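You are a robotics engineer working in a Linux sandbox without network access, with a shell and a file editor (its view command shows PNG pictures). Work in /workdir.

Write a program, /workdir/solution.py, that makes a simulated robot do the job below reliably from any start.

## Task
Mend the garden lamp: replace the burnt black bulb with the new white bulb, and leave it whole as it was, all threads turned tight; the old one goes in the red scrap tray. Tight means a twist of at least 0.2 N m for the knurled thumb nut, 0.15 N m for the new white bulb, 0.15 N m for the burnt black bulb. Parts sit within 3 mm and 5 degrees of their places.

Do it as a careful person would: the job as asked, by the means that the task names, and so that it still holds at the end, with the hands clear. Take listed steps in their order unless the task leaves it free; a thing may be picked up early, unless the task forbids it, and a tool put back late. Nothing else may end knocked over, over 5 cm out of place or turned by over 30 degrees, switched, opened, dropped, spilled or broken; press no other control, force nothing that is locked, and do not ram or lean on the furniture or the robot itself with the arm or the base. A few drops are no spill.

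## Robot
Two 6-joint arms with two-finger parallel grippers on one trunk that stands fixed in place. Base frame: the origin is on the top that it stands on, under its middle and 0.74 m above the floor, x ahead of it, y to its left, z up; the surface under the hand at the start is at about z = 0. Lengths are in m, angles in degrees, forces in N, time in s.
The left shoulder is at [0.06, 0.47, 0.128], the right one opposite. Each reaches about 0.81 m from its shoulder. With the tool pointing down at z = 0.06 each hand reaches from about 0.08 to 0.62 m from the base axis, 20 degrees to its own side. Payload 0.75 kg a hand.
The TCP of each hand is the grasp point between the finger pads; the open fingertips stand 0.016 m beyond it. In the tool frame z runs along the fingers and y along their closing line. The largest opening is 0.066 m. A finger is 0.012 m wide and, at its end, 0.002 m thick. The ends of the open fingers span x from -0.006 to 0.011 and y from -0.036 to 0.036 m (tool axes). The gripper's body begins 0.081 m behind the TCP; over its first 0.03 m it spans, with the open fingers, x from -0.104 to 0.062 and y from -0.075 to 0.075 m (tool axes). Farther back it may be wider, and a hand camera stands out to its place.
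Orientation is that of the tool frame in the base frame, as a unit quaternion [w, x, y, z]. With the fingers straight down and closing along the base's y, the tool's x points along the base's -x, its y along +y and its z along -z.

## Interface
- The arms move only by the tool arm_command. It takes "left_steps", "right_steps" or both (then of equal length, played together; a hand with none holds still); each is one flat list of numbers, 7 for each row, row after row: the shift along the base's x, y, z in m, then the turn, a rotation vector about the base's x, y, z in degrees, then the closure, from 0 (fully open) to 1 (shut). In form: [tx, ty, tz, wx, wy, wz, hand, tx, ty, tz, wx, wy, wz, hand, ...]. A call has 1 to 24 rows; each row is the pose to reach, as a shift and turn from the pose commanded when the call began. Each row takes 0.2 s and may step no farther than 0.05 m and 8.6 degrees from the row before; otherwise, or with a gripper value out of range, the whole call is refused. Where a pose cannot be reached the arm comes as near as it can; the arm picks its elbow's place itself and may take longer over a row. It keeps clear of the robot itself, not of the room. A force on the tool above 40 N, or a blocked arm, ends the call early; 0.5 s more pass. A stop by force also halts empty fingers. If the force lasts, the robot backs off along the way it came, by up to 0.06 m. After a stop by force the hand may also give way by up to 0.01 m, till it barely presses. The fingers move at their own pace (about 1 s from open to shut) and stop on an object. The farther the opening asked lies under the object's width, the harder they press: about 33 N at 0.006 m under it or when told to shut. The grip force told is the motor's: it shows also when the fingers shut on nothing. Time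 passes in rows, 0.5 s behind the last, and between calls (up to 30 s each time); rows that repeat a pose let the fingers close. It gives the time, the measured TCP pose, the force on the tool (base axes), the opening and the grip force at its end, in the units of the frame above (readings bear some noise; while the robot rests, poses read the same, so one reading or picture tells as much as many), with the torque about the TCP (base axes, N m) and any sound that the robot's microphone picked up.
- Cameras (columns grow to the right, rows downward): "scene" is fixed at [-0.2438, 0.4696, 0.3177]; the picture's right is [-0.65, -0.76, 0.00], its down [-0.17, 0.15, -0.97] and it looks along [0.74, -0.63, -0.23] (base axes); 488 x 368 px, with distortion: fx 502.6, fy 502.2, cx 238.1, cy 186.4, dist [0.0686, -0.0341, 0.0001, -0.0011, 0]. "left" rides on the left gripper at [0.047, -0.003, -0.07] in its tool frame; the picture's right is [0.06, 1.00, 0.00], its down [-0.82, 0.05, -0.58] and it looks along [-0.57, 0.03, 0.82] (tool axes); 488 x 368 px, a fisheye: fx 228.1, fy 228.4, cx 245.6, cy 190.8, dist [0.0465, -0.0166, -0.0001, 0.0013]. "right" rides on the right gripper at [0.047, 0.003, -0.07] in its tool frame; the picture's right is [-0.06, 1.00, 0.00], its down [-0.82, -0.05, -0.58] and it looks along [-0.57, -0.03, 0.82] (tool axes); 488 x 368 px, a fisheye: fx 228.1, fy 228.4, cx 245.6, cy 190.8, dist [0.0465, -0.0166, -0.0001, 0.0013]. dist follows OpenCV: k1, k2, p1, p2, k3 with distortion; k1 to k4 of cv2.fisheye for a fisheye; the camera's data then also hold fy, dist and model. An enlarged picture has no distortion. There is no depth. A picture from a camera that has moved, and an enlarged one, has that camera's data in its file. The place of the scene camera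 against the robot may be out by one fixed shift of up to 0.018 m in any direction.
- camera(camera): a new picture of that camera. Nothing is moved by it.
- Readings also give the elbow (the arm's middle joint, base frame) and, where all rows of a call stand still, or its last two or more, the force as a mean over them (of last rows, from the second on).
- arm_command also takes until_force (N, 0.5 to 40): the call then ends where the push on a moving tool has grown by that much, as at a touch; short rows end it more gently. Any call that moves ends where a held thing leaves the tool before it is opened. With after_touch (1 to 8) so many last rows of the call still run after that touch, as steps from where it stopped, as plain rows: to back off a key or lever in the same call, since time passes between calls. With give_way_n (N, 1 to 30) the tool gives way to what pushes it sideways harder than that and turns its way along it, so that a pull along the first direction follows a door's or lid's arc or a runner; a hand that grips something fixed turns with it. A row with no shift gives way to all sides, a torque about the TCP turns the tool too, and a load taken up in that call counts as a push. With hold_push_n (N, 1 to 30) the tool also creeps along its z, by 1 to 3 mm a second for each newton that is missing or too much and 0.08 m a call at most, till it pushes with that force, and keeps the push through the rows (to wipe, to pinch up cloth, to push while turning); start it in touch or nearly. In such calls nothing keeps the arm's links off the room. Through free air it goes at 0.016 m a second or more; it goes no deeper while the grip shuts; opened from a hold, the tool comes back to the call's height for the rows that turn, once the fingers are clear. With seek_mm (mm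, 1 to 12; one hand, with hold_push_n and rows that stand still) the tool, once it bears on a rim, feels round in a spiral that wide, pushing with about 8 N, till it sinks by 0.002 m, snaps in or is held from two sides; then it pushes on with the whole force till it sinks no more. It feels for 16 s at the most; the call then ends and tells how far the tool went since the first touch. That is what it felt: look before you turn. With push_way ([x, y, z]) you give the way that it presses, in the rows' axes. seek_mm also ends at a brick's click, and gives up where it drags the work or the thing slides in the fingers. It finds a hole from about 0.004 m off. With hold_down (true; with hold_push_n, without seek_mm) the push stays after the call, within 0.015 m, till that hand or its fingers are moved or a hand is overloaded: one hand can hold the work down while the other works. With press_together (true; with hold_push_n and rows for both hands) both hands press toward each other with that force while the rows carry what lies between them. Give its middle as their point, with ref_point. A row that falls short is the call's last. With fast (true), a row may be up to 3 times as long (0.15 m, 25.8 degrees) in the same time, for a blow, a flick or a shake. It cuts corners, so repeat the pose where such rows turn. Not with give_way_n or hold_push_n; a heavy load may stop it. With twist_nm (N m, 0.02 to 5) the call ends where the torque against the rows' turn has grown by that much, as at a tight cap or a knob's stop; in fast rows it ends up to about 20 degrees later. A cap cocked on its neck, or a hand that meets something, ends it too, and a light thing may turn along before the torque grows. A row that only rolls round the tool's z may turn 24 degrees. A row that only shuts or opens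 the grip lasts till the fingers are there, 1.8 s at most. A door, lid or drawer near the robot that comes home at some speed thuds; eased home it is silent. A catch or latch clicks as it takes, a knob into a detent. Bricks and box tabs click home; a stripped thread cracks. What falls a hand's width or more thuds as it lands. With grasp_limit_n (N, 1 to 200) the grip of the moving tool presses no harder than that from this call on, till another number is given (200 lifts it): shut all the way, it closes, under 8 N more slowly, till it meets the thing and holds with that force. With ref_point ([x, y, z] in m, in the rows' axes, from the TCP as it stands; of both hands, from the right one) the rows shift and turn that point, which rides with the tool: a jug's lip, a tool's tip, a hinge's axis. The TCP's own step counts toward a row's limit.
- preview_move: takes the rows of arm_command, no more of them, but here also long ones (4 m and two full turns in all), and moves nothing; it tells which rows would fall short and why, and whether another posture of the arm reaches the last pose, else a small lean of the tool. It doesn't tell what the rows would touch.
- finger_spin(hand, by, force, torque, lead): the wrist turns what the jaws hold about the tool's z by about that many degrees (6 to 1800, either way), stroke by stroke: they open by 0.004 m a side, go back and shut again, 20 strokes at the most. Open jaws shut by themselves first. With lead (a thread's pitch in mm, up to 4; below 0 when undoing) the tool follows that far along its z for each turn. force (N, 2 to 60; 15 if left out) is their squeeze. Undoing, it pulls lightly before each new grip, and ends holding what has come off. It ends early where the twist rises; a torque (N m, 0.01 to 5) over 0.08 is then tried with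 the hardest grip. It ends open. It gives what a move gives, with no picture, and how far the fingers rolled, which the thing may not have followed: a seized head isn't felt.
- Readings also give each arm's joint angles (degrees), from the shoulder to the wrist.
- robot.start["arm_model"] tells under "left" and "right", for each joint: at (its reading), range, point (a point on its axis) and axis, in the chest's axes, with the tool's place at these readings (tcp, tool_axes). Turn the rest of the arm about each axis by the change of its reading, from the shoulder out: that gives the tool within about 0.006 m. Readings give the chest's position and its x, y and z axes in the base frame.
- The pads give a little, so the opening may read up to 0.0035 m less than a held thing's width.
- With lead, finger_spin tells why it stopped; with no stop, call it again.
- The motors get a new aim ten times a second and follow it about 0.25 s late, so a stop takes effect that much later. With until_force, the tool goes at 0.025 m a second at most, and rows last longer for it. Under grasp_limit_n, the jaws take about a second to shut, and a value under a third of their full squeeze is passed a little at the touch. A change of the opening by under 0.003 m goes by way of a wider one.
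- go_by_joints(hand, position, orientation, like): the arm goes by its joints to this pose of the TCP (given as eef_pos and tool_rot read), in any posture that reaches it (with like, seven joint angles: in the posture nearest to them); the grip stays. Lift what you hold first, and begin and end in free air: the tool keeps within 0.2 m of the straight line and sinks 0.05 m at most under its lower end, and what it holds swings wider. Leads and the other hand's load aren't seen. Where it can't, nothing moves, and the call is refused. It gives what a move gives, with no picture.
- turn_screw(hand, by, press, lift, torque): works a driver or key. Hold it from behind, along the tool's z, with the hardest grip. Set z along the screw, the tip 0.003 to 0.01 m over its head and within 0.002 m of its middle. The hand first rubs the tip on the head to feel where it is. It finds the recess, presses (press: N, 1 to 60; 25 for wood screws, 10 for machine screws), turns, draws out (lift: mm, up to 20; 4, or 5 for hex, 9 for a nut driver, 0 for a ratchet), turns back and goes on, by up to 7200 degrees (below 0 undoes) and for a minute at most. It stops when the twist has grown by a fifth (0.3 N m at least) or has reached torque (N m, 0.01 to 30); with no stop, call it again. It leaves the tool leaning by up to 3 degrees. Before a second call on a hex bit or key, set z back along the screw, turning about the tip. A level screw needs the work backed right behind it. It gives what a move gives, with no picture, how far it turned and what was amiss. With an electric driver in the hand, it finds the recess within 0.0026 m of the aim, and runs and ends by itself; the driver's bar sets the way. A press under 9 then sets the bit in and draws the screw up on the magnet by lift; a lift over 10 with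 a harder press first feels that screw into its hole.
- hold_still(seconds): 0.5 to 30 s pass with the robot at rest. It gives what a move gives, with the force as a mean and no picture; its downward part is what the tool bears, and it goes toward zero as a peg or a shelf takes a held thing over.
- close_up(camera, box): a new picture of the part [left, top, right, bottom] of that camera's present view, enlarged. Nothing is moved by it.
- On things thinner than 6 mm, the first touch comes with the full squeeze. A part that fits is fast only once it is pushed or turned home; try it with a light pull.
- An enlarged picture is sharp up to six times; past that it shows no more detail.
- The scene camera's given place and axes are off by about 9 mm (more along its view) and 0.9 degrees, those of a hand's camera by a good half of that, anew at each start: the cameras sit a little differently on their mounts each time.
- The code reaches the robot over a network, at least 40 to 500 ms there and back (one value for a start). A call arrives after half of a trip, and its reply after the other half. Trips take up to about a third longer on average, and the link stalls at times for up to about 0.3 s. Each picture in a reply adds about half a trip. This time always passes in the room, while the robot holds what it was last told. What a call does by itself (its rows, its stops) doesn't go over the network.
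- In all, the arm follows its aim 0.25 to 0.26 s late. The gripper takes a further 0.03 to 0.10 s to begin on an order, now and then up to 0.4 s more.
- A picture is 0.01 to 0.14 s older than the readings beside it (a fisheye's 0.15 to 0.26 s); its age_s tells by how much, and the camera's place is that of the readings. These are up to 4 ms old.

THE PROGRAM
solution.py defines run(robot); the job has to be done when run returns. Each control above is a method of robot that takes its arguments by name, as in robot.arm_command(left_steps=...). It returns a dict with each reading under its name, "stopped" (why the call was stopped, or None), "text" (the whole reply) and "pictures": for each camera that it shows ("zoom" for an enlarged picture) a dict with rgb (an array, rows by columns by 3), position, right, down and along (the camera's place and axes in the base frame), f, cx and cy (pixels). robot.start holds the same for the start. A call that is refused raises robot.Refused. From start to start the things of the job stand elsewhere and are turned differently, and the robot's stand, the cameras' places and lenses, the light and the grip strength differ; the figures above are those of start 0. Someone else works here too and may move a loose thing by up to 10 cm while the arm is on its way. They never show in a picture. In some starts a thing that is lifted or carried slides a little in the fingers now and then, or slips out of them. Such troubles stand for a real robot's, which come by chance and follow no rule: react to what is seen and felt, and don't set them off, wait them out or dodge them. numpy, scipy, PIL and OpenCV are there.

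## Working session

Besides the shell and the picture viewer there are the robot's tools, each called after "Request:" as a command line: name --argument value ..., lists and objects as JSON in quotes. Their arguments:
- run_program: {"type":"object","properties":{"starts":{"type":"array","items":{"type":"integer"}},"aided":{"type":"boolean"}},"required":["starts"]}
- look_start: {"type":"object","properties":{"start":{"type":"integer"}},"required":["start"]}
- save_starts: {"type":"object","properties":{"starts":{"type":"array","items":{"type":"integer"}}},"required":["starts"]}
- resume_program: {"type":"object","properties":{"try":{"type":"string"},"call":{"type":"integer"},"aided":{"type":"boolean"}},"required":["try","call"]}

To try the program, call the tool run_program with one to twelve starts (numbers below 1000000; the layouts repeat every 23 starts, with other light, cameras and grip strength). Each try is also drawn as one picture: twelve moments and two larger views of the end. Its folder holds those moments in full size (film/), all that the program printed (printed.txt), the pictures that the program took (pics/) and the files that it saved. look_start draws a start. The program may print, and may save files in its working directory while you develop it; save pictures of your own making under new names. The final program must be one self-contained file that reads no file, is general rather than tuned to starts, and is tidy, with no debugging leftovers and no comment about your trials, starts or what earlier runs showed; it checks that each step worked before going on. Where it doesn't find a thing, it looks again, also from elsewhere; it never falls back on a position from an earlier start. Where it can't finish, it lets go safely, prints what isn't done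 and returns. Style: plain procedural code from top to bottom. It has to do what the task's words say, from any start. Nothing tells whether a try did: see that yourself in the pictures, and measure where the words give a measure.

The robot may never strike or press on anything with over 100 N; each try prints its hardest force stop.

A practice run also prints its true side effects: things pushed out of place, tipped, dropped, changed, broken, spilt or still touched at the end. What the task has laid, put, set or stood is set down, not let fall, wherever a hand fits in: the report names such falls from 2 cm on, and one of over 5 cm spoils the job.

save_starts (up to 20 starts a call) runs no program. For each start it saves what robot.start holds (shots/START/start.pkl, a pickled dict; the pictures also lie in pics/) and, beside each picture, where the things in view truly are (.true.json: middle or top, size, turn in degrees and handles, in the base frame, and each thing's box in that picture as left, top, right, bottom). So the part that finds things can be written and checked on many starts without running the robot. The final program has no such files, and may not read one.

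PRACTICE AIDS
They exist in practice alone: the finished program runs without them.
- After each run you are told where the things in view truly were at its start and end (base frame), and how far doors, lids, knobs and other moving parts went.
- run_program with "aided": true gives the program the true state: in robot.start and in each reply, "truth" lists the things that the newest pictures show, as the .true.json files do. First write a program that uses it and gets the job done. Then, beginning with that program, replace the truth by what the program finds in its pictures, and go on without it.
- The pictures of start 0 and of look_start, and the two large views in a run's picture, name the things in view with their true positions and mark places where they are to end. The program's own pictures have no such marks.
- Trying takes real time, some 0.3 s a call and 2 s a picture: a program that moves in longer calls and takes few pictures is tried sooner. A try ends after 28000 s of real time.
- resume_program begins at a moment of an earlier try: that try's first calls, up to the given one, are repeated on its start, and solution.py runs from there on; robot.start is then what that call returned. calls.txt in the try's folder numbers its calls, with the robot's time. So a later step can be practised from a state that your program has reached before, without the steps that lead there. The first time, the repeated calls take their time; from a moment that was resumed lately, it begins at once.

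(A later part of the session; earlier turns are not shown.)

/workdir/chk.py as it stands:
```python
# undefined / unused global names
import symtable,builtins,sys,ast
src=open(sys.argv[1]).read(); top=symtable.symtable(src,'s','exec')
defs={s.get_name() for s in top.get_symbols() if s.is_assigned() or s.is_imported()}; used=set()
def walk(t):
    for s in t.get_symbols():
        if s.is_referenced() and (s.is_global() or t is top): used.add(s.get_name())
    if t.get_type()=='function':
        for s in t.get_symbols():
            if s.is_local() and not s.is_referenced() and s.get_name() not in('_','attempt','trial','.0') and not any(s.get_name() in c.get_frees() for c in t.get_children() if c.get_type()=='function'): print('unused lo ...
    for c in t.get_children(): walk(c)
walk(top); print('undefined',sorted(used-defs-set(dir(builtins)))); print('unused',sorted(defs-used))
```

```bash
cd /workdir; cat src/[a-y]_*.py > /tmp/all.py; python3 chk.py /tmp/all.py; wc -l src/*.py; cat build.sh; cat full.py; cat devrun.py
```

```text
unused local joined first
unused local lathe x
unused local lathe angle
unused local lathe shift
unused local slab x0
unused local slab x1
unused local slab y0
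unused local slab y1
unused local wire radius
unused local wire angle
unused local dome radius
unused local dome height
unused local guard_shape bend
unused local ring x
unused local ring y
unused local ring z
unused local jacobian base
unused local slide v
unused local colours green
unused local around leave_out
unused local around view
unused local fit_held T
unused local fit_held down
unused local fit_held pivot
unused local hand_points g
unused local discs_of T
unused local facing_lamp yaw
unused local all_round arm
unused local all_round p
unused local seat_poses held
unused local carrying_grips askew
unused local lambda a
undefined []
unused ['run', 'set_aside']
   94 src/a_geom.py
   60 src/b_mesh.py
  103 src/c_parts.py
  156 src/d_fit.py
   99 src/e_kin.py
  205 src/f_move.py
  170 src/g_look.py
  102 src/h_way.py
  142 src/i_find.py
  399 src/j_hand.py
  245 src/k_job.py
 1775 total
#!/bin/bash
# build.sh exp.py [state.pkl]
cd /workdir; cat src/[a-y]_*.py devrun.py > solution.py
if [ -n "$2" ]; then echo "BLOB='$(base64 -w0 $2)'" >> solution.py; else echo "BLOB=None" >> solution.py; fi
cat $1 >> solution.py; python3 -m py_compile solution.py

import sys, traceback, builtins
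LOG=open('log.txt','w',buffering=1); _print=builtins.print
def print(*a,**k):
    _print(*a,file=LOG)
    if a and str(a[0]).startswith(('Trouble','Not done','The lamp','CRASH')): _print(*a,'#%d'%JOB[0]['robot'].n)
_run,_new,JOB=run,new_job,[]
def new_job(robot):
    global STEPS
    if BLOB:
        job=restore(robot.r,BLOB); take_readings(job,robot.start); STEPS=STEPS[job.get('ndone',0):]
    else: job=_new(robot); dev_hooks(job)
    job['verbose']=1; JOB.append(job)
    def done(what):
        job['ndone']=job.get('ndone',0)+1
        print('DONE',what,belief(job),'|',tr(job,*NAMES)); save(job,'s%02d'%job['ndone'])
    job['done']=done
    return job
_back=back_off
def back_off(job):
    save(job,'t%d'%job['robot'].n); print('BACK',belief(job),'|',tr(job,*NAMES)); _back(job)
def run(robot):
    t0=time.time()
    try: _run(Spy(robot))
    except Exception: print('CRASH',traceback.format_exc()[-700:]); save(JOB[0],'crash')
    _print('steps',JOB[0].get('ndone'),'calls',JOB[0]['robot'].n,'sim',JOB[0]['robot'].time,'real',round(time.time()-t0))


import pickle, time, os
np.set_printoptions(suppress=True,precision=1,linewidth=170)
class Spy:
    def __init__(s,robot,n=0): s.r=robot; s.start=robot.start; s.Refused=robot.Refused; s.n=n; s.truth=robot.start.get('truth',[]); s.t0=time.time(); s.time=0
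    def __getattr__(s,name):
        def f(**kw):
            r=getattr(s.r,name)(**kw); s.n+=1; s.last=r
            if 'truth' in r: s.truth=r['truth']
            s.time=r.get('time',s.time)
            extra=[l for l in r['text'].split('\n') if not l.startswith(('left_','right_','chest','time','taken')) and 'joints allow' not in l and 'f, cx and cy' not in l]
            if extra or r['stopped']: print('   #%d %s:'%(s.n,name),' | '.join(extra)[:330], '' if not r['stopped'] else 'STOP '+str(r['stopped'])[:40])
            return r
        return f
NAMES={'body':'cast lamp body','guard':'wire lamp guard','glass':'lamp glass','nut':'knurled thumb nut','old':'burnt black bulb','new':'new white bulb','tray':'red scrap tray'}
def tr(job,*names):
    return ' '.join('%s%s y%d t%s'%(n,(np.array(t['centre'])*1000).round().astype(int).tolist(),t['yaw'],t.get('tilt')) for n in names for t in job['robot'].truth if t['name']==NAMES[n] and 'centre' in t).replace(', ',',')
def dev_hooks(job):
    def note(tag,arm,pic,shape,found,others):
        n=job['robot'].n
        im=cv2.resize(pic['rgb'][:,:,::-1],None,fx=2,fy=2,interpolation=cv2.INTER_CUBIC)
        L=outline(pic,shape,found['T'],others,2.5)
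        cols=[(0,0,0),(255,255,0),(255,0,255),(0,255,255),(0,0,255),(255,128,0),(0,128,255),(0,255,0),(0,0,0)]
        for p,m in zip(L['uv'],L['material']):
            q=np.round(2*p+0.5).astype(int); im[q[1]:q[1]+2,q[0]:q[0]+2]=cols[m]
        cv2.putText(im,'%d %s %.2f %d'%(n,tag,found['share'],found['count']),(10,30),0,0.9,(255,255,255),2)
        if job.get('verbose'): print('    fit #%d %s %.2f %d'%(n,tag,found['share'],found['count']))
        cv2.imwrite('o%04d_%s.jpg'%(n,tag.replace(' ','')),im,[1,85])
        rec=dict(tag=tag,n=n,hand=arm['hand'],pic={k:v for k,v in pic.items() if k not in('float','soft','rgb')},T=found['T'],share=found['share'],count=found['count'],eye=eye(arm),mount=arm['mount'],gap=arm['gap'],parts=dict(job['parts']),seated=list(job['seated']),lamp=job.get('lamp'),q=arm['q'].copy(),truth=job['robot'].truth,png=cv2.imencode('.png',pic['rgb'])[1])
        pickle.dump(rec,open('fits.pkl','ab'))
    job['note']=note
    def log(arm,before,goal): pickle.dump((job['robot'].n,arm['hand'],before.copy(),goal.copy(),arm['q'].copy(),arm['command'].copy()),open('moves.pkl','ab'))
    job['log']=log
    def trace(arm,e):
        if job.get('verbose') and e is not None: print('      lower',np.round(np.r_[e[:3]*1000,np.degrees(e[3:])],1).tolist())
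    job['trace']=trace
    job['say']=lambda *a: print('  ',*[round(v,4) if isinstance(v,float) else v for v in a],'#%d t%.0f'%(job['robot'].n,job['robot'].time))
def save(job,tag):
    print('== saved',tag,'call',job['robot'].n,'t',job['robot'].time,'real',round(time.time()-job['robot'].t0))
    pickle.dump((job['robot'].n,{k:v for k,v in job.items() if k not in('robot','note','log','trace','say','done')}),open('state_%s.pkl'%tag.replace(' ','_'),'wb'))
def restore(robot,blob):
    import base64
    n,job=pickle.loads(base64.b64decode(blob)); job['robot']=Spy(robot,n); dev_hooks(job); return job
def rel(job,arm):
    T=inv(job['lamp'])@tool(arm); return '%s tilt %s'%(T[:3,3]*1000,np.degrees(T[:2,2]))
def belief(job,*names):
    return ' '.join('%s:%s%s y%d'%(n,job['parts'][n][0],(place_of(job,n)[:3,3]*1000).round(1).tolist(),heading(place_of(job,n)[:3,0])) for n in names or job['parts']).replace(', ',',')
def show_map(job,tag):
    im=np.zeros(CELLS.shape,np.uint8); im[job['mat']]=(0,90,0); im[job['free']]=(0,200,0); im[job['paper']&~job['mat']]=(255,255,255); im[...,2]=np.maximum(im[...,2],job['hill']*900)
    im=cv2.resize(im.transpose(1,0,2)[::-1],None,fx=5,fy=5,interpolation=cv2.INTER_NEAREST)
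    for x,y,r,t in discs_of(job,[]): cv2.circle(im,(int(x*500+2),int((0.59-y)*500+2)),int(r*500),(0,255,255),1)
    cv2.imwrite('map_%s.png'%tag,im)
```

```bash
cd /workdir; cat src/k_job.py
```

```text
# ---------------------------------------------------------------- the job

def new_job(robot):
    start, seated = robot.start, ['body', 'guard', 'glass', 'nut a', 'nut b']
    job = {'robot': robot, 'arms': {hand: make_arm(start, hand) for hand in SLOT}, 'x': np.zeros(len(SPREAD)),
           'P': np.diag(SPREAD**2), 'lamp': pose((0.3, 0, -1)), 'seated': seated,
           'parts': {name: ('lamp', pose() if name == 'body' else on_lamp(name, 'seat')) for name in seated + ['old bulb']},
           'hill': np.zeros(CELLS.shape[:2]), **{key: np.zeros(CELLS.shape[:2], bool) for key in ('free', 'mat', 'paper')}}
    job['note'] = job['log'] = job['trace'] = job['say'] = job['done'] = lambda *a: None
    take_readings(job, start)
    for hand, arm in job['arms'].items():
        nominal = inv(read_pose(start, hand)) @ camera_pose(start['pictures'][hand])
        arm.update(nominal=nominal, mount=nominal, offset=np.zeros(6), sag=np.zeros(6), closure=0.0, knocked=False)
        set_aim(arm, chain(arm, arm['q'])[0])
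    return job


def seen_height(job, arm, name):
    """Looks at a part on the lamp and tells how high its foot is."""
    locate(job, arm, name)
    return job['parts'][name][1][2, 3]


def take_hold(job, name):
    return reach_for(job, name, lambda: turning_grip(job, name))


def unscrew(job, name):
    """Turns a part until it lies loose at the start of its thread, where it may catch: the last of it is done by feel."""
    part, arm, turn = PARTS[name], take_hold(job, name), 360 / PARTS[name]['pitch']
    job['seated'] = [n for n in job['seated'] if n != name]
    for attempt in range(8):
        if job['parts'][name][1][2, 3] < part['seat'] + 0.002:
            strokes(job, arm, name, -90, part['force'])
        left = max(0, part['rest'] - seen_height(job, arm, name))
        job['say']('unscrew', name, left, off_centre(job, arm, name) * 1000, arm['gap'])
        if not centred(job, arm, name, 1.6):
            arm = take_hold(job, name)
        if left > 0.0023:
            strokes(job, arm, name, -min(left - 0.001, 0.0048) * turn, part['spin'])
        elif wring(job, arm, name, -(left + 0.0013) * turn - 80, part['spin'], part['tight']) != 'strayed':
            return
    raise Trouble('the %s does not come undone' % name)


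def put_on(job, arm, name):
    """Carries a held part to the lamp, lowers it on to its seat, looking before each narrow passage, and lets go."""
    part = PARTS[name]
    gates = [level for level in ('clear', 'entry') if level in part]
    for attempt in range(6):
        first = cheapest(seat_poses(job, arm, name, job['parts'][name][1]), 'the %s cannot be brought to the lamp' % name)[1]
        facing, planned = standing(inv(job['lamp']) @ first @ job['parts'][name][1])[:3, :3], job['lamp']

        def aim(level, height):
            return raised(job['lamp'] @ on_lamp(name, level) @ pose(R=facing), height) @ inv(job['parts'][name][1])

        def look():
            pic = snap(job, arm)
            there = see_lamp(job, arm, pic)
            holding(job, arm, name, pic)
            miss = inv(on_lamp(name, 'rest') @ pose(R=facing)) @ inv(job['lamp']) @ place_of(job, name)
            job['say']('put_on', name, there, np.round(miss[:3, 3] * 1000, 1), np.degrees(rotvec(miss)).round(1))
            return there, norm(miss[:2, 3]) + 0.066 * abs(rotvec(miss)[2]) * bool(part['period']), miss[2, 3]

        travel(job, arm, leaned(arm, aim(gates[0], 0.022)))
        there = look()[0]
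        if not there:
            find(job, 'body')
        if norm(twist(planned, job['lamp'])[:3]) > 0.012 or norm(twist(planned, job['lamp'])[3:]) > 0.1:
            continue
        if not there:
            travel(job, arm, leaned(arm, aim(gates[0], 0.022)))
        for level in gates:
            for trial in range(4):
                lower(job, arm, aim(level, 0.0035), job['parts'][name][1][:3, 3], 0.004, 0.0007)
                if look()[1] < (0.0022 if level == 'clear' else 0.0011) + 0.0002 * trial:
                    break
                move(job, arm, leaned(arm, aim(level, 0.015)), 0.006)
        for push in range(3):
            lower(job, arm, aim('rest', -0.002), job['parts'][name][1][:3, 3], 0.003, steer=False)
            _, beside, above = look()
            if above < 0.0022 + 0.0006 * push:
                return let_go(job, arm, name, 'lamp')
            if beside > 0.0016 and above > part['entry'] - part['rest'] - 0.0015:
                break
        move(job, arm, leaned(arm, aim(gates[0], 0.01)), 0.006)
        if arm['knocked'] and 'bulb' not in name:
            set_down(job, arm, name, table_poses)
            break
        arm['knocked'] = True
    raise Trouble('the %s does not go on to its seat' % name)


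def run_down(job, name):
    """Spins a part down its thread until it is nearly home."""
    part, arm = PARTS[name], take_hold(job, name)
    for attempt in range(6):
        left = seen_height(job, arm, name) - part['seat']
        job['say']('screw', name, left, off_centre(job, arm, name) * 1000)
        if left < max(part['spare'] + 0.0013, 0.003):
            return
        if not centred(job, arm, name, 1.6):
            arm = take_hold(job, name)
        strokes(job, arm, name, min(left - part['spare'], 0.0048) / part['pitch'] * 360, part['spin'])
    raise Trouble('the %s does not run down its thread' % name)


def tighten(job, name):
    """Makes a part tight, and checks that it has gone all the way home."""
    part = PARTS[name]
    if holder_of(job, name) != 'lamp':
        put_back(job, name)
    for attempt in range(5):
        arm = take_hold(job, name)
        end = wring(job, arm, name, 1800, part['wring'], part['tight'] * (1 - 0.03 * attempt), part['extra'])
        if end == 'stopped' and seen_height(job, arm, name) < part['seat'] + 0.0025:
            return note_seated(job, name)
    raise Trouble('the %s does not get tight' % name)


def note_seated(job, name):
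    job['parts'][name] = 'lamp', on_lamp(name, 'seat')
    job['seated'].append(name)


def take_off(job, name, goals):
    """Takes a part off the lamp and sets it down at one of the goals."""
    for attempt in range(3):
        if holder_of(job, name) == 'lamp' and 'pitch' in PARTS[name]:
            unscrew(job, name)
        arm = pick(job, name, goals)
        if arm is not None:
            set_down(job, arm, name, goals)
            return arm
    raise Trouble('the %s does not come off' % name)


def set_aside(job, name):
    """Takes a part off the lamp and stands it on the table."""
    if holder_of(job, name) == 'table':
        find(job, name)
    if holder_of(job, name) != 'table':
        locate(job, take_off(job, name, table_poses), name)


def bulb_in_tray(job):
    """Looks into the tray from several sides and tells whether something as big and black as the old bulb lies there."""
    inside = np.stack(np.meshgrid(np.arange(-0.055, 0.056, 0.005), np.arange(-0.065, 0.066, 0.005), [0.022]), -1)[:, :, 0]
    spot = place_of(job, 'tray')[:3, 3]
    arm = min(job['arms'].values(), key=lambda arm: norm(tool(arm)[:3, 3] - spot))
    for turn in (0, 70, -70):
        pic = view_from(job, arm, spot, 0.18, turn, 0.02)
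        if pic is not None and see_part(job, arm, pic, 'tray'):
            P, masks = apply(inv(eye(arm)) @ place_of(job, 'tray'), inside), colours(pic)
            black = sample((masks[BLACK] & ~masks[RED]).astype(np.float32), project(pic, P)) > 0.5
            bare = first_hit(moved(inv(arm['mount']), finger_shape(arm['gap'])), unit(P[black]))[0] > 1
            job['say']('black', bare.sum() * 0.005**2 * 1e4)
            if bare.sum() * 0.005**2 > 0.0007:
                return True
    return False


def scrap(job, name):
    """Takes a bulb out of the lamp and lays it in the tray."""
    if name not in job['parts']:
        name = 'fallen ' + name
    if holder_of(job, name) != 'table' or not bulb_in_tray(job):
        take_off(job, name, tray_poses)
        if not bulb_in_tray(job):
            raise Trouble('the %s is not in the tray' % name)
    del job['parts'][name]


def put_back(job, name):
    """Puts a part in its place on the lamp, and runs it down if it has a thread."""
    if name not in job['parts']:
        take_up(job, name)
    if 'pitch' in PARTS[name]:
        if holder_of(job, name) != 'lamp':
            put_on(job, pick(job, name, seat_poses), name)
        return run_down(job, name)
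    arm = pick(job, name, seat_poses)
    put_on(job, arm, name)
    locate(job, arm, name)
    job['say']('sits', name, (job['parts'][name][1][:3, 3] - on_lamp(name, 'seat')[:3, 3]) * 1000)
    if norm(job['parts'][name][1][:3, 3] - on_lamp(name, 'seat')[:3, 3]) > 0.004:
        raise Trouble('the %s does not sit in its place' % name)
    note_seated(job, name)


def back_off(job):
    """Lifts any hand that is down among the parts, and brings an arm with a twisted wrist back to its usual posture."""
    for arm in job['arms'].values():
        if held_by(job, arm):
            has_dropped(job, arm, held_by(job, arm))
        if not held_by(job, arm) and arm['squeeze'] > 2:
            set_gap(job, arm, arm['gap'] + 0.01)
        if tool(arm)[2, 3] < HIGH - 0.01:
            rise(job, arm, 0.03 if held_by(job, arm) else HIGH - tool(arm)[2, 3])
        if abs(arm['q'][3]) > 100 or arm['q'][4] < 5:
            rise(job, arm, 0.08)
            jump(job, arm, joints_for(arm, raised(standby(arm), 0.04)))


def retire(job):
    """Sets down whatever is still held and takes the hands away."""
    for arm in job['arms'].values():
        if held_by(job, arm):
            set_down(job, arm, held_by(job, arm), table_poses)
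        park(job, arm)


STEPS = [('find the lamp, the new bulb and the tray', survey),
         *[('take the %s off' % name, set_aside, name) for name in ('nut a', 'nut b', 'guard', 'glass')],
         ('put the old bulb in the tray', scrap, 'old bulb'),
         ('put the new bulb in', put_back, 'new bulb'), ('tighten the new bulb', tighten, 'new bulb'),
         *[('put the %s on' % name, put_back, name) for name in ('glass', 'guard', 'nut a', 'nut b')],
         *[('tighten the %s' % name, tighten, name) for name in ('nut b', 'nut a')],
         ('take the hands away', retire)]


def succeeds(job, what, step, *arguments):
    """Tries a step up to five times."""
    for attempt in range(5):
        try:
            if attempt:
                back_off(job)
            step(job, *arguments)
            job['done'](what)
            return True
        except (Trouble, job['robot'].Refused) as trouble:
            print('Trouble while trying to %s: %s' % (what, trouble))
    return False


def run(robot):
    job = new_job(robot)
    for index, step in enumerate(STEPS):
        if not succeeds(job, *step):
            succeeds(job, *STEPS[-1])
            print('Not done:', '; '.join(step[0] for step in STEPS[index:]))
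            return
    print('The lamp is mended.')
```

```bash
cd /workdir; cat src/j_hand.py
```

```text
# ---------------------------------------------------------------- choosing grips

LEANS = (0, 9, 18, 27, 36, 45)
STIFFNESS = 5200     # newtons of squeeze for each metre that the fingers are asked to be narrower than they can


def yaw_of(T):
    return heading(T[:3, 1]) - 90


def lean_of(T):
    return np.degrees(np.arccos(min(1, -T[2, 2])))


def grip_pose(name, T, yaw, lean):
    """The tool's pose that grips a part whose pose is T."""
    R = upright(yaw, lean)
    return pose(apply(T, (0, 0, PARTS[name]['grip'])) - R @ PARTS[name]['pad'], R)


def placing(held, foot, yaw):
    """The tool's pose, at this yaw, that stands a held part upright with its foot at this point."""
    return pose(foot, rot_z(yaw - yaw_of(inv(held)))) @ inv(held)


def lift_of(name):
    """How far a part has to rise from its seat to be clear of the lamp."""
    return PARTS[name].get('clear', PARTS[name]['entry'] + 0.002) + 0.006 - PARTS[name]['rest']


def pose_cost(job, arm, T, name, lift, at_lamp):
    """How awkward it is to work on a part with the tool at T and to rise from there; inf if it cannot be done."""
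    spare = stretch(arm, raised(T, lift))
    q = joints_for(arm, T) if spare > -0.003 and stretch(arm, T) > 0.005 else None
    if q is None:
        return np.inf
    discs = discs_of(job, [name, 'tray'] + (lamp_parts(job) if at_lamp else []))
    points = apply(T, hand_points(PARTS[name]['opening']))
    room = clearance(job, points, discs)
    if room < 0.002 or points[:, 2].min() < min(0, place_of(job, name if name in job['parts'] else 'body')[2, 3]):
        return np.inf
    blind = 'fallen' in name and not job['mat'][cell_of(points[points[:, 2] < 0.035])].all()
    return ((abs(q[5]) / 170)**2 + 3 * max(0, 1 - room / 0.025) + 5 * max(0, 1 - spare / 0.035) + 2 * max(0, 1 - q[4] / 40)
            + 8 * (spare < 0.005) + 8 * blind + max(0, lean_of(T) - 40) / 2)


def facing_lamp(job, name):
    """Yaws at which the fingers fit beside the guard at a nut, each with its departure from the best."""
    yaw = heading(-PARTS[name]['x'] * job['lamp'][:3, 0])
    return [(yaw + off, off) for off in (0, -8, 8, -16, 16)]


def all_round(arm, p):
    return [(bearing(arm, p) + off, 0) for off in range(-150, 151, 30)]


def seat_poses(job, arm, name, held):
    """Tool poses that would put a held part loose on its seat, each with a cost."""
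    seat = job['lamp'] @ on_lamp(name, 'rest')
    if 'pitch' not in PARTS[name]:
        poses = [(seat @ pose(R=rot_z(a)) @ inv(held), 30 * bool(a)) for a in (0, 180)]
    else:
        yaws = facing_lamp(job, name) if 'x' in PARTS[name] else all_round(arm, seat[:3, 3])
        poses = [(placing(held, seat[:3, 3], yaw), abs(off) / 10) for yaw, off in yaws]
    return [(cost + pose_cost(job, arm, T, name, lift_of(name), True), T) for T, cost in poses]


def tray_poses(job, arm, name, held):
    """Tool poses that would lay a held bulb in the tray, with its tip on the floor unless it is held lying; each with a cost."""
    centre, upright_bulb, poses = place_of(job, 'tray')[:3, 3], 'pitch' in PARTS[name], []
    for yaw, _ in all_round(arm, centre):
        out = rot_z(yaw)
        T = placing(held, centre + 0.02 * upright_bulb * out[:, 0] + (0, 0, 0.004), yaw)
        foot = apply(T, held[:3, 3])
        T = pose(foot, spin(out[:, 1], -upright_bulb * max(0, 40 - lean_of(T)))) @ pose(-foot) @ T
        poses.append((pose_cost(job, arm, T, name, 0.04, False), T))
    return poses


def table_poses(job, arm, name, held):
    """Tool poses that would stand a held part on bare mat, clear of all else and near the lamp; each with a cost."""
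    part, discs = PARTS[name], discs_of(job, [])
    radius, top = max(abs(x) + r for x, r, _ in part['discs']), max(top for _, _, top in part['discs'])
    bare = ndimage.distance_transform_edt(np.pad(job['free'], 1))[1:-1, 1:-1] * CELL - radius
    apart = (np.linalg.norm(CELLS[:, :, None, :2] - discs[:, :2], axis=-1) - discs[:, 2]).min(-1) - radius
    reach = np.linalg.norm(CELLS - arm['point'][1] * (1, 1, 0), axis=-1)
    cost = (np.linalg.norm(CELLS[..., :2] - place_of(job, name)[:2, 3], axis=-1) / 0.1 + 3 * np.maximum(0, 1 - bare / 0.03)
            + 5 * np.maximum(0, 1 - apart / (0.06 if top > 0.05 else 0.045)) + np.maximum(0, abs(reach - 0.37) - 0.1) / 0.03)
    cost[(bare < 0.005) | (apart < 0.012) | (CELLS[..., 0] < 0.1)] = np.inf
    poses = []
    for _ in range(6):
        best = np.unravel_index(np.argmin(cost), cost.shape)
        for yaw, _ in all_round(arm, CELLS[best]):
            T = placing(held, CELLS[best], yaw)
            turn = abs(wrap(yaw - yaw_of(tool(arm)))) / 360
            poses.append((cost[best] + turn + pose_cost(job, arm, T, name, 0.05, False), T))
        cost[np.linalg.norm(CELLS - CELLS[best], axis=-1) < 0.04] = np.inf
    return poses


def handy_poses(job, arm, name, held):
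    """Tool poses that would lay a fallen bulb where it can be gripped aslant from the globe's end; each with a cost."""
    return [(cost + pose_cost(job, arm, grip_pose(name, T @ held, heading((T @ held)[:3, 0]), 45), name, 0.05, False), T)
            for cost, T in table_poses(job, arm, name, held)]


def cheapest(options, failure):
    best = min(options, key=lambda option: option[0], default=[np.inf])
    if best[0] == np.inf:
        raise Trouble(failure)
    return best


def carrying_grips(job, name, goals):
    """Costs, arms, yaws and leans with which to pick a part up so that it can be put down at one of the goals."""
    T, at_lamp, options = standing(place_of(job, name)), holder_of(job, name) == 'lamp', []
    for lean in LEANS:
        for arm in job['arms'].values():
            if name == 'guard':
                yaws = [(heading(T[:3, 0]) + a, 15 * (a % 180 == 0)) for a in (0, 90, 180, 270)]
            elif PARTS[name]['period']:
                askew = (0, -20, 20, -40, 40) if goals is handy_poses else [0]
                yaws = [(heading(T[:3, 0]) + a + off, off) for a in (0, 180) for off in askew]
            else:
                yaws = facing_lamp(job, name) if at_lamp and 'x' in PARTS[name] else all_round(arm, T[:3, 3])
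            onward = None
            for yaw, off in yaws:
                G = grip_pose(name, T, yaw, lean)
                cost = pose_cost(job, arm, G, name, lift_of(name) if at_lamp else 0.01, at_lamp)
                if cost < np.inf and (onward is None or 'pitch' not in PARTS[name]):
                    onward = min(c for c, _ in goals(job, arm, name, inv(G) @ T))
                away = min(1, norm(tool(arm)[:3, 3] - G[:3, 3]) / 0.3)
                options.append((cost + (onward or 0) + abs(off) / 10 + lean / 6 + away, arm, yaw, lean))
        if min(option[0] for option in options) < (lean + 9) / 6:
            break
    return options


def turning_grip(job, name):
    """The arm and yaw with which to turn a threaded part; notes between which angles its wrist may roll."""
    T, options = standing(place_of(job, name)), []
    nut, gap = 'x' in PARTS[name], PARTS[name]['opening']
    for arm in job['arms'].values():
        for yaw, off in facing_lamp(job, name) if nut else all_round(arm, T[:3, 3]):
            G = grip_pose(name, job['lamp'] @ on_lamp(name, 'rest'), yaw, 0)
            cost = pose_cost(job, arm, G, name, 0.004, True)
            if cost < np.inf:
                middle, (least, most) = joints_for(arm, G)[5] + off, arm['range'][5] + (3, -3)
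                half = 23.5 if nut else 47
                low = max(least, middle - half - 6, min(middle - half, most - 2 * half))
                high = min(most, middle + half + 6, low + 2 * half)
                discs = discs_of(job, lamp_parts(job))
                room = min(clearance(job, apply(G @ pose(R=rot_z(a)), hand_points(gap)), discs) for a in np.linspace(-half, half, 5))
                away = min(1, norm(tool(arm)[:3, 3] - G[:3, 3]) / 0.3)
                cost += 3 * (2 * half / (high - low) - 1) + abs(off) / 10 + away + 9 * max(0, 1 - room / 0.015)
                options.append((cost, arm, yaw, (low, high)))
    _, arm, yaw, arm['window'] = cheapest(options, 'no arm can turn the %s' % name)
    return arm, yaw, 0


# ---------------------------------------------------------------- handling parts

def grip(job, arm, name, force):
    """Shuts the fingers on a part with about this force. Gives the closure."""
    gap = PARTS[name]['width'] - force / STIFFNESS
    for _ in range(3):
        set_gap(job, arm, gap)
        if force > 25 or abs(arm['squeeze'] - force) < 0.25 * force:
            break
        gap += (arm['squeeze'] - force) / STIFFNESS
    return arm['closure']


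def off_centre(job, arm, name):
    """Where the part's gripping point lies from its place between the pads, in the tool's frame."""
    return apply(inv(tool(arm)) @ place_of(job, name), (0, 0, PARTS[name]['grip'])) - PARTS[name]['pad']


def centred(job, arm, name, slack=1.0):
    return (np.abs(off_centre(job, arm, name)) < np.multiply(slack, PARTS[name]['slack'])).all()


def rise(job, arm, height, pace=0.012):
    """Goes straight up from whatever posture the arm is in, leaning the tool where the reach ends."""
    here, path = tool(arm), [arm['q'] + arm['offset']]
    for h in np.linspace(0, height, int(height / pace) + 2)[1:]:
        with suppress(Trouble):
            q = solve(arm, leaned(arm, raised(here, h)), path[-1])
            path.append(path[-1] if q is None else q)
    follow(job, arm, [q - arm['offset'] for q in path[1:]])


def reach_for(job, name, choose):
    """Brings an open hand round a part, looking on the way and starting anew if it has moved. Gives the arm."""
    part = PARTS[name]
    over = max(top for _, _, top in part['discs']) - part['grip'] + 0.016 - part['pad'][2] + 0.008
    for attempt in range(6):
        arm, yaw, lean = choose()
        planned = place_of(job, name)

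        def aim(height=0.0):
            return raised(grip_pose(name, standing(place_of(job, name)), yaw, lean), height)

        def still_there():
            before = tool(arm)
            locate(job, arm, name)
            shift = twist(planned, place_of(job, name))
            return norm(shift[:3]) < 0.015 and abs(shift[5]) < 0.1 and norm(twist(before, tool(arm))[:3]) < 0.005

        use(job, arm)
        away = twist(tool(arm), aim())
        if norm(away[:2]) > 0.006 or abs(away[2]) > over + 0.02 or norm(away[3:5]) > 0.1:
            back = max(0, HIGH - aim(over + 0.015)[2, 3]) / np.cos(np.radians(lean))
            travel(job, arm, leaned(arm, aim(over + 0.015) @ pose((0, 0, -back))))
            set_gap(job, arm, part['opening'])
            if not still_there():
                continue
            move(job, arm, leaned(arm, aim(over + 0.012)), 0.022)
            lower(job, arm, leaned(arm, aim(over)), part['pad'], 0.006, 0.0015)
        else:
            set_gap(job, arm, part['opening'])
            play_rows(job, arm, roll_rows(arm, [(joints_for(arm, aim())[5], arm['closure'])]))
        for trial in range(3):
            if not still_there():
                break
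            tilt = norm(twist(tool(arm), aim())[3:5])
            if centred(job, arm, name, 1 + 0.3 * trial) and tilt < 0.03 + 0.01 * trial:
                return arm
            if tool(arm)[2, 3] < aim(0.005)[2, 3] or tilt > 0.03:
                move(job, arm, leaned(arm, aim(0.015)), 0.006)
            lower(job, arm, aim(), part['pad'], 0.005, 0.0012)
    raise Trouble('the hand could not be brought round the %s' % name)


def has_dropped(job, arm, name):
    """Whether squeeze and gap show that a part has left the hand; if so, it is searched for."""
    if arm['squeeze'] > 2 and arm['gap'] > PARTS[name]['width'] - 0.012:
        return False
    T = place_of(job, name)
    job['parts'][name] = 'table', pose((*T[:2, 3], 0), standing(T)[:3, :3])
    set_gap(job, arm, PARTS[name]['opening'])
    rise(job, arm, max(0.01, HIGH - tool(arm)[2, 3]))
    find(job, name)
    return True


def holding(job, arm, name, pic):
    """Checks that a part is still in the hand, and sees how it lies there."""
    if has_dropped(job, arm, name):
        raise Trouble('the %s has left the hand' % name)
    see_part(job, arm, pic, name)


def held_fast(job, arm, pic, before, height):
    """Whether the lamp has held the hand back, or come along with it, on a lift by this height from the pose before."""
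    shape, others = lamp_shape(job), around(job, arm, job['seated'])
    stayed, followed = inv(eye(arm)) @ job['lamp'], inv(before @ arm['mount']) @ job['lamp']
    found = best_fit(fit(pic, shape, T, others, [3, 3, 3, 4, 4, 4], (3, 1.5, 0.8)) for T in (stayed, followed))
    job['note']('follows', arm, pic, shape, found, others)
    near = apply(inv(job['lamp']), before[:3, 3]) * (1, 1, 0) + (0, 0, 0.03)
    risen, lifted = apply(eye(arm) @ found['T'], near)[2] - apply(job['lamp'], near)[2], tool(arm)[2, 3] - before[2, 3]
    job['say']('risen', risen, lifted)
    return lifted < 0.4 * height or risen > max(0.0025, 0.4 * lifted)


def pick(job, name, goals):
    """Grips a loose part and lifts it clear. Gives the arm, or None if a light pull shows that it is still fast."""
    if holder_of(job, name) in job['arms']:
        return job['arms'][holder_of(job, name)]
    arm = reach_for(job, name, lambda: cheapest(carrying_grips(job, name, goals), 'no arm can carry the %s' % name)[1:])
    part, at_lamp, arm['knocked'] = PARTS[name], holder_of(job, name) == 'lamp', False
    threaded = at_lamp and 'pitch' in part
    grip(job, arm, name, part['force'])
    before = tool(arm)
    job['parts'][name] = arm['hand'], inv(before) @ place_of(job, name)
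    job['seated'] = [n for n in job['seated'] if n != name]
    for height in [0.007] * threaded + [lift_of(name) if at_lamp else 0.012]:
        for _ in range(2):
            if tool(arm)[2, 3] < before[2, 3] + 0.5 * height:
                move(job, arm, leaned(arm, raised(before, height)), 0.003 if threaded else 0.006)
        pic = snap(job, arm)
        if threaded and held_fast(job, arm, pic, before, height):
            lower(job, arm, before, part['pad'], steer=False)
            let_go(job, arm, name, 'lamp')
            return None
    holding(job, arm, name, pic)
    chart(job, arm, pic)
    return arm


def let_go(job, arm, name, holder):
    T = place_of(job, name)
    job['parts'][name] = holder, inv(job['lamp']) @ T if holder == 'lamp' else standing(T)
    set_gap(job, arm, PARTS[name]['opening'])


def set_down(job, arm, name, goals):
    """Carries a held part to the best of the goals, lowers it till it bears and lets go."""
    if goals is tray_poses:
        pic = view_from(job, arm, place_of(job, 'tray')[:3, 3], 0.18)
        if pic is None or not see_part(job, arm, pic, 'tray'):
            find(job, 'tray')
    _, T = cheapest(goals(job, arm, name, job['parts'][name][1]), 'there is no room for the %s' % name)
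    foot = apply(T, job['parts'][name][1][:3, 3])
    travel(job, arm, leaned(arm, raised(T, 0.04)))
    holding(job, arm, name, snap(job, arm))
    point = job['parts'][name][1][:3, 3]
    T = pose(foot - apply(T, point)) @ T
    move(job, arm, raised(T, 0.018), 0.012)
    for _ in range(2):
        if lower(job, arm, raised(T, -0.006), point, 0.003, steer=False) or apply(tool(arm), point)[2] < foot[2] + 0.005:
            break
    job['say']('set_down', name, apply(tool(arm), point)[2] - foot[2])
    let_go(job, arm, name, 'table')


def take_up(job, name):
    """Picks a fallen bulb up so that it can be turned upright, laying it handier first if the hand cannot get at it."""
    fallen = 'fallen ' + name

    def seats(job, arm, _, held):
        return seat_poses(job, arm, name, held @ LYING)

    if holder_of(job, fallen) != 'table' or min(option[0] for option in carrying_grips(job, fallen, seats)) > 13:
        set_down(job, pick(job, fallen, handy_poses), fallen, handy_poses)
    hand = pick(job, fallen, seats)['hand']
    job['parts'][name] = hand, job['parts'].pop(fallen)[1] @ LYING


def roll(job, arm, plan, **options):
    return play_rows(job, arm, roll_rows(arm, plan), **options)


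def keep_on(job, arm, name):
    steady(job, arm, grip_pose(name, standing(place_of(job, name)), yaw_of(tool(arm)), 0))
    job['say']('keep', name, off_centre(job, arm, name) * 1000, np.degrees(tool(arm)[:2, 2]), arm['sag'][[1, 2, 4]], arm['gap'])


def turned(job, name, degrees):
    """Notes how far a part has gone along its thread with this turn of the fingers."""
    part, T = PARTS[name], job['parts'][name][1]
    job['parts'][name] = 'lamp', at_height(T, np.clip(T[2, 3] - degrees / 360 * part['pitch'], part['seat'], part['rest']))


def loose_on(name):
    """The closure at which the fingers just turn freely round a part."""
    return closure_for(PARTS[name]['width'] + 0.007)


def strokes(job, arm, name, degrees, force):
    """Turns a part by about so many degrees, clockwise if positive, in quick strokes."""
    (start, end), loose = arm['window'] if degrees > 0 else arm['window'][::-1], loose_on(name)
    keep_on(job, arm, name)
    roll(job, arm, [(start, arm['closure'])])
    shut = grip(job, arm, name, force)
    count, most = int(abs(degrees / (end - start))) + 1, 24 // (2 * int(abs(end - start) / 23.8) + 4)
    stroke = [(start + degrees / count, shut)] * 2 + [(start, loose)] * 2
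    for first in range(0, count, most):
        if not roll(job, arm, stroke * min(most, count - first)):
            break
        turned(job, name, 0.9 * degrees / count * min(most, count - first))
        keep_on(job, arm, name)
    roll(job, arm, [(arm['command'][5], loose), ((start + end) / 2, loose)])


def wring(job, arm, name, degrees, force, limit, extra=0):
    """Turns a part by feel, by so many degrees or until a twist of limit has stopped the wrist twice running.

    After such stops come the extra strokes, on which the fingers slip. Gives 'done', 'stopped' or 'strayed'."""
    part, (start, end), loose = PARTS[name], arm['window'] if degrees > 0 else arm['window'][::-1], loose_on(name)
    sweep = np.clip(end - start, -part['sweep'], part['sweep'])
    keep_on(job, arm, name)
    roll(job, arm, [(start, loose)])
    shut, left, stops = grip(job, arm, name, force), np.ceil(degrees / sweep), 0

    def stroke(most, **options):
        here = arm['command'][5]
        on = [(here + a, shut) for a in np.r_[np.linspace(0, sweep, int(abs(sweep) / part['pace']) + 2), sweep]]
        count = int(min(most, 1 + (24 - len(on)) // (len(on) + 2 + abs(sweep) // 23.8)))
        if roll(job, arm, on + ([(here + sweep, loose), (here, loose)] + on) * (count - 1), **options):
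            turned(job, name, 0.75 * count * sweep)
        stopped = 'torque' in arm['stop']
        roll(job, arm, [(arm['command'][5], loose), (start, loose)])
        keep_on(job, arm, name)
        return count, stopped

    def on_part():
        return (np.abs(off_centre(job, arm, name) - (0, 0, 0.001)) < np.multiply((2.2, 2.2, 1.8), part['slack'])).all()

    while left > 0 and stops < 2 and on_part():
        count, stopped = stroke(1 if stops else left, twist_nm=limit)
        left, stops = left - (0.5 if stopped else count), stops + 1 if stopped else 0
        job['say']('tighten' if degrees > 0 else 'undo', name, stops)
    for _ in range(extra * (stops == 2)):
        stroke(1)
    roll(job, arm, [(arm['command'][5], loose), ((start + end) / 2, loose)])
    return 'strayed' if not on_part() else 'stopped' if stops == 2 else 'done'
```

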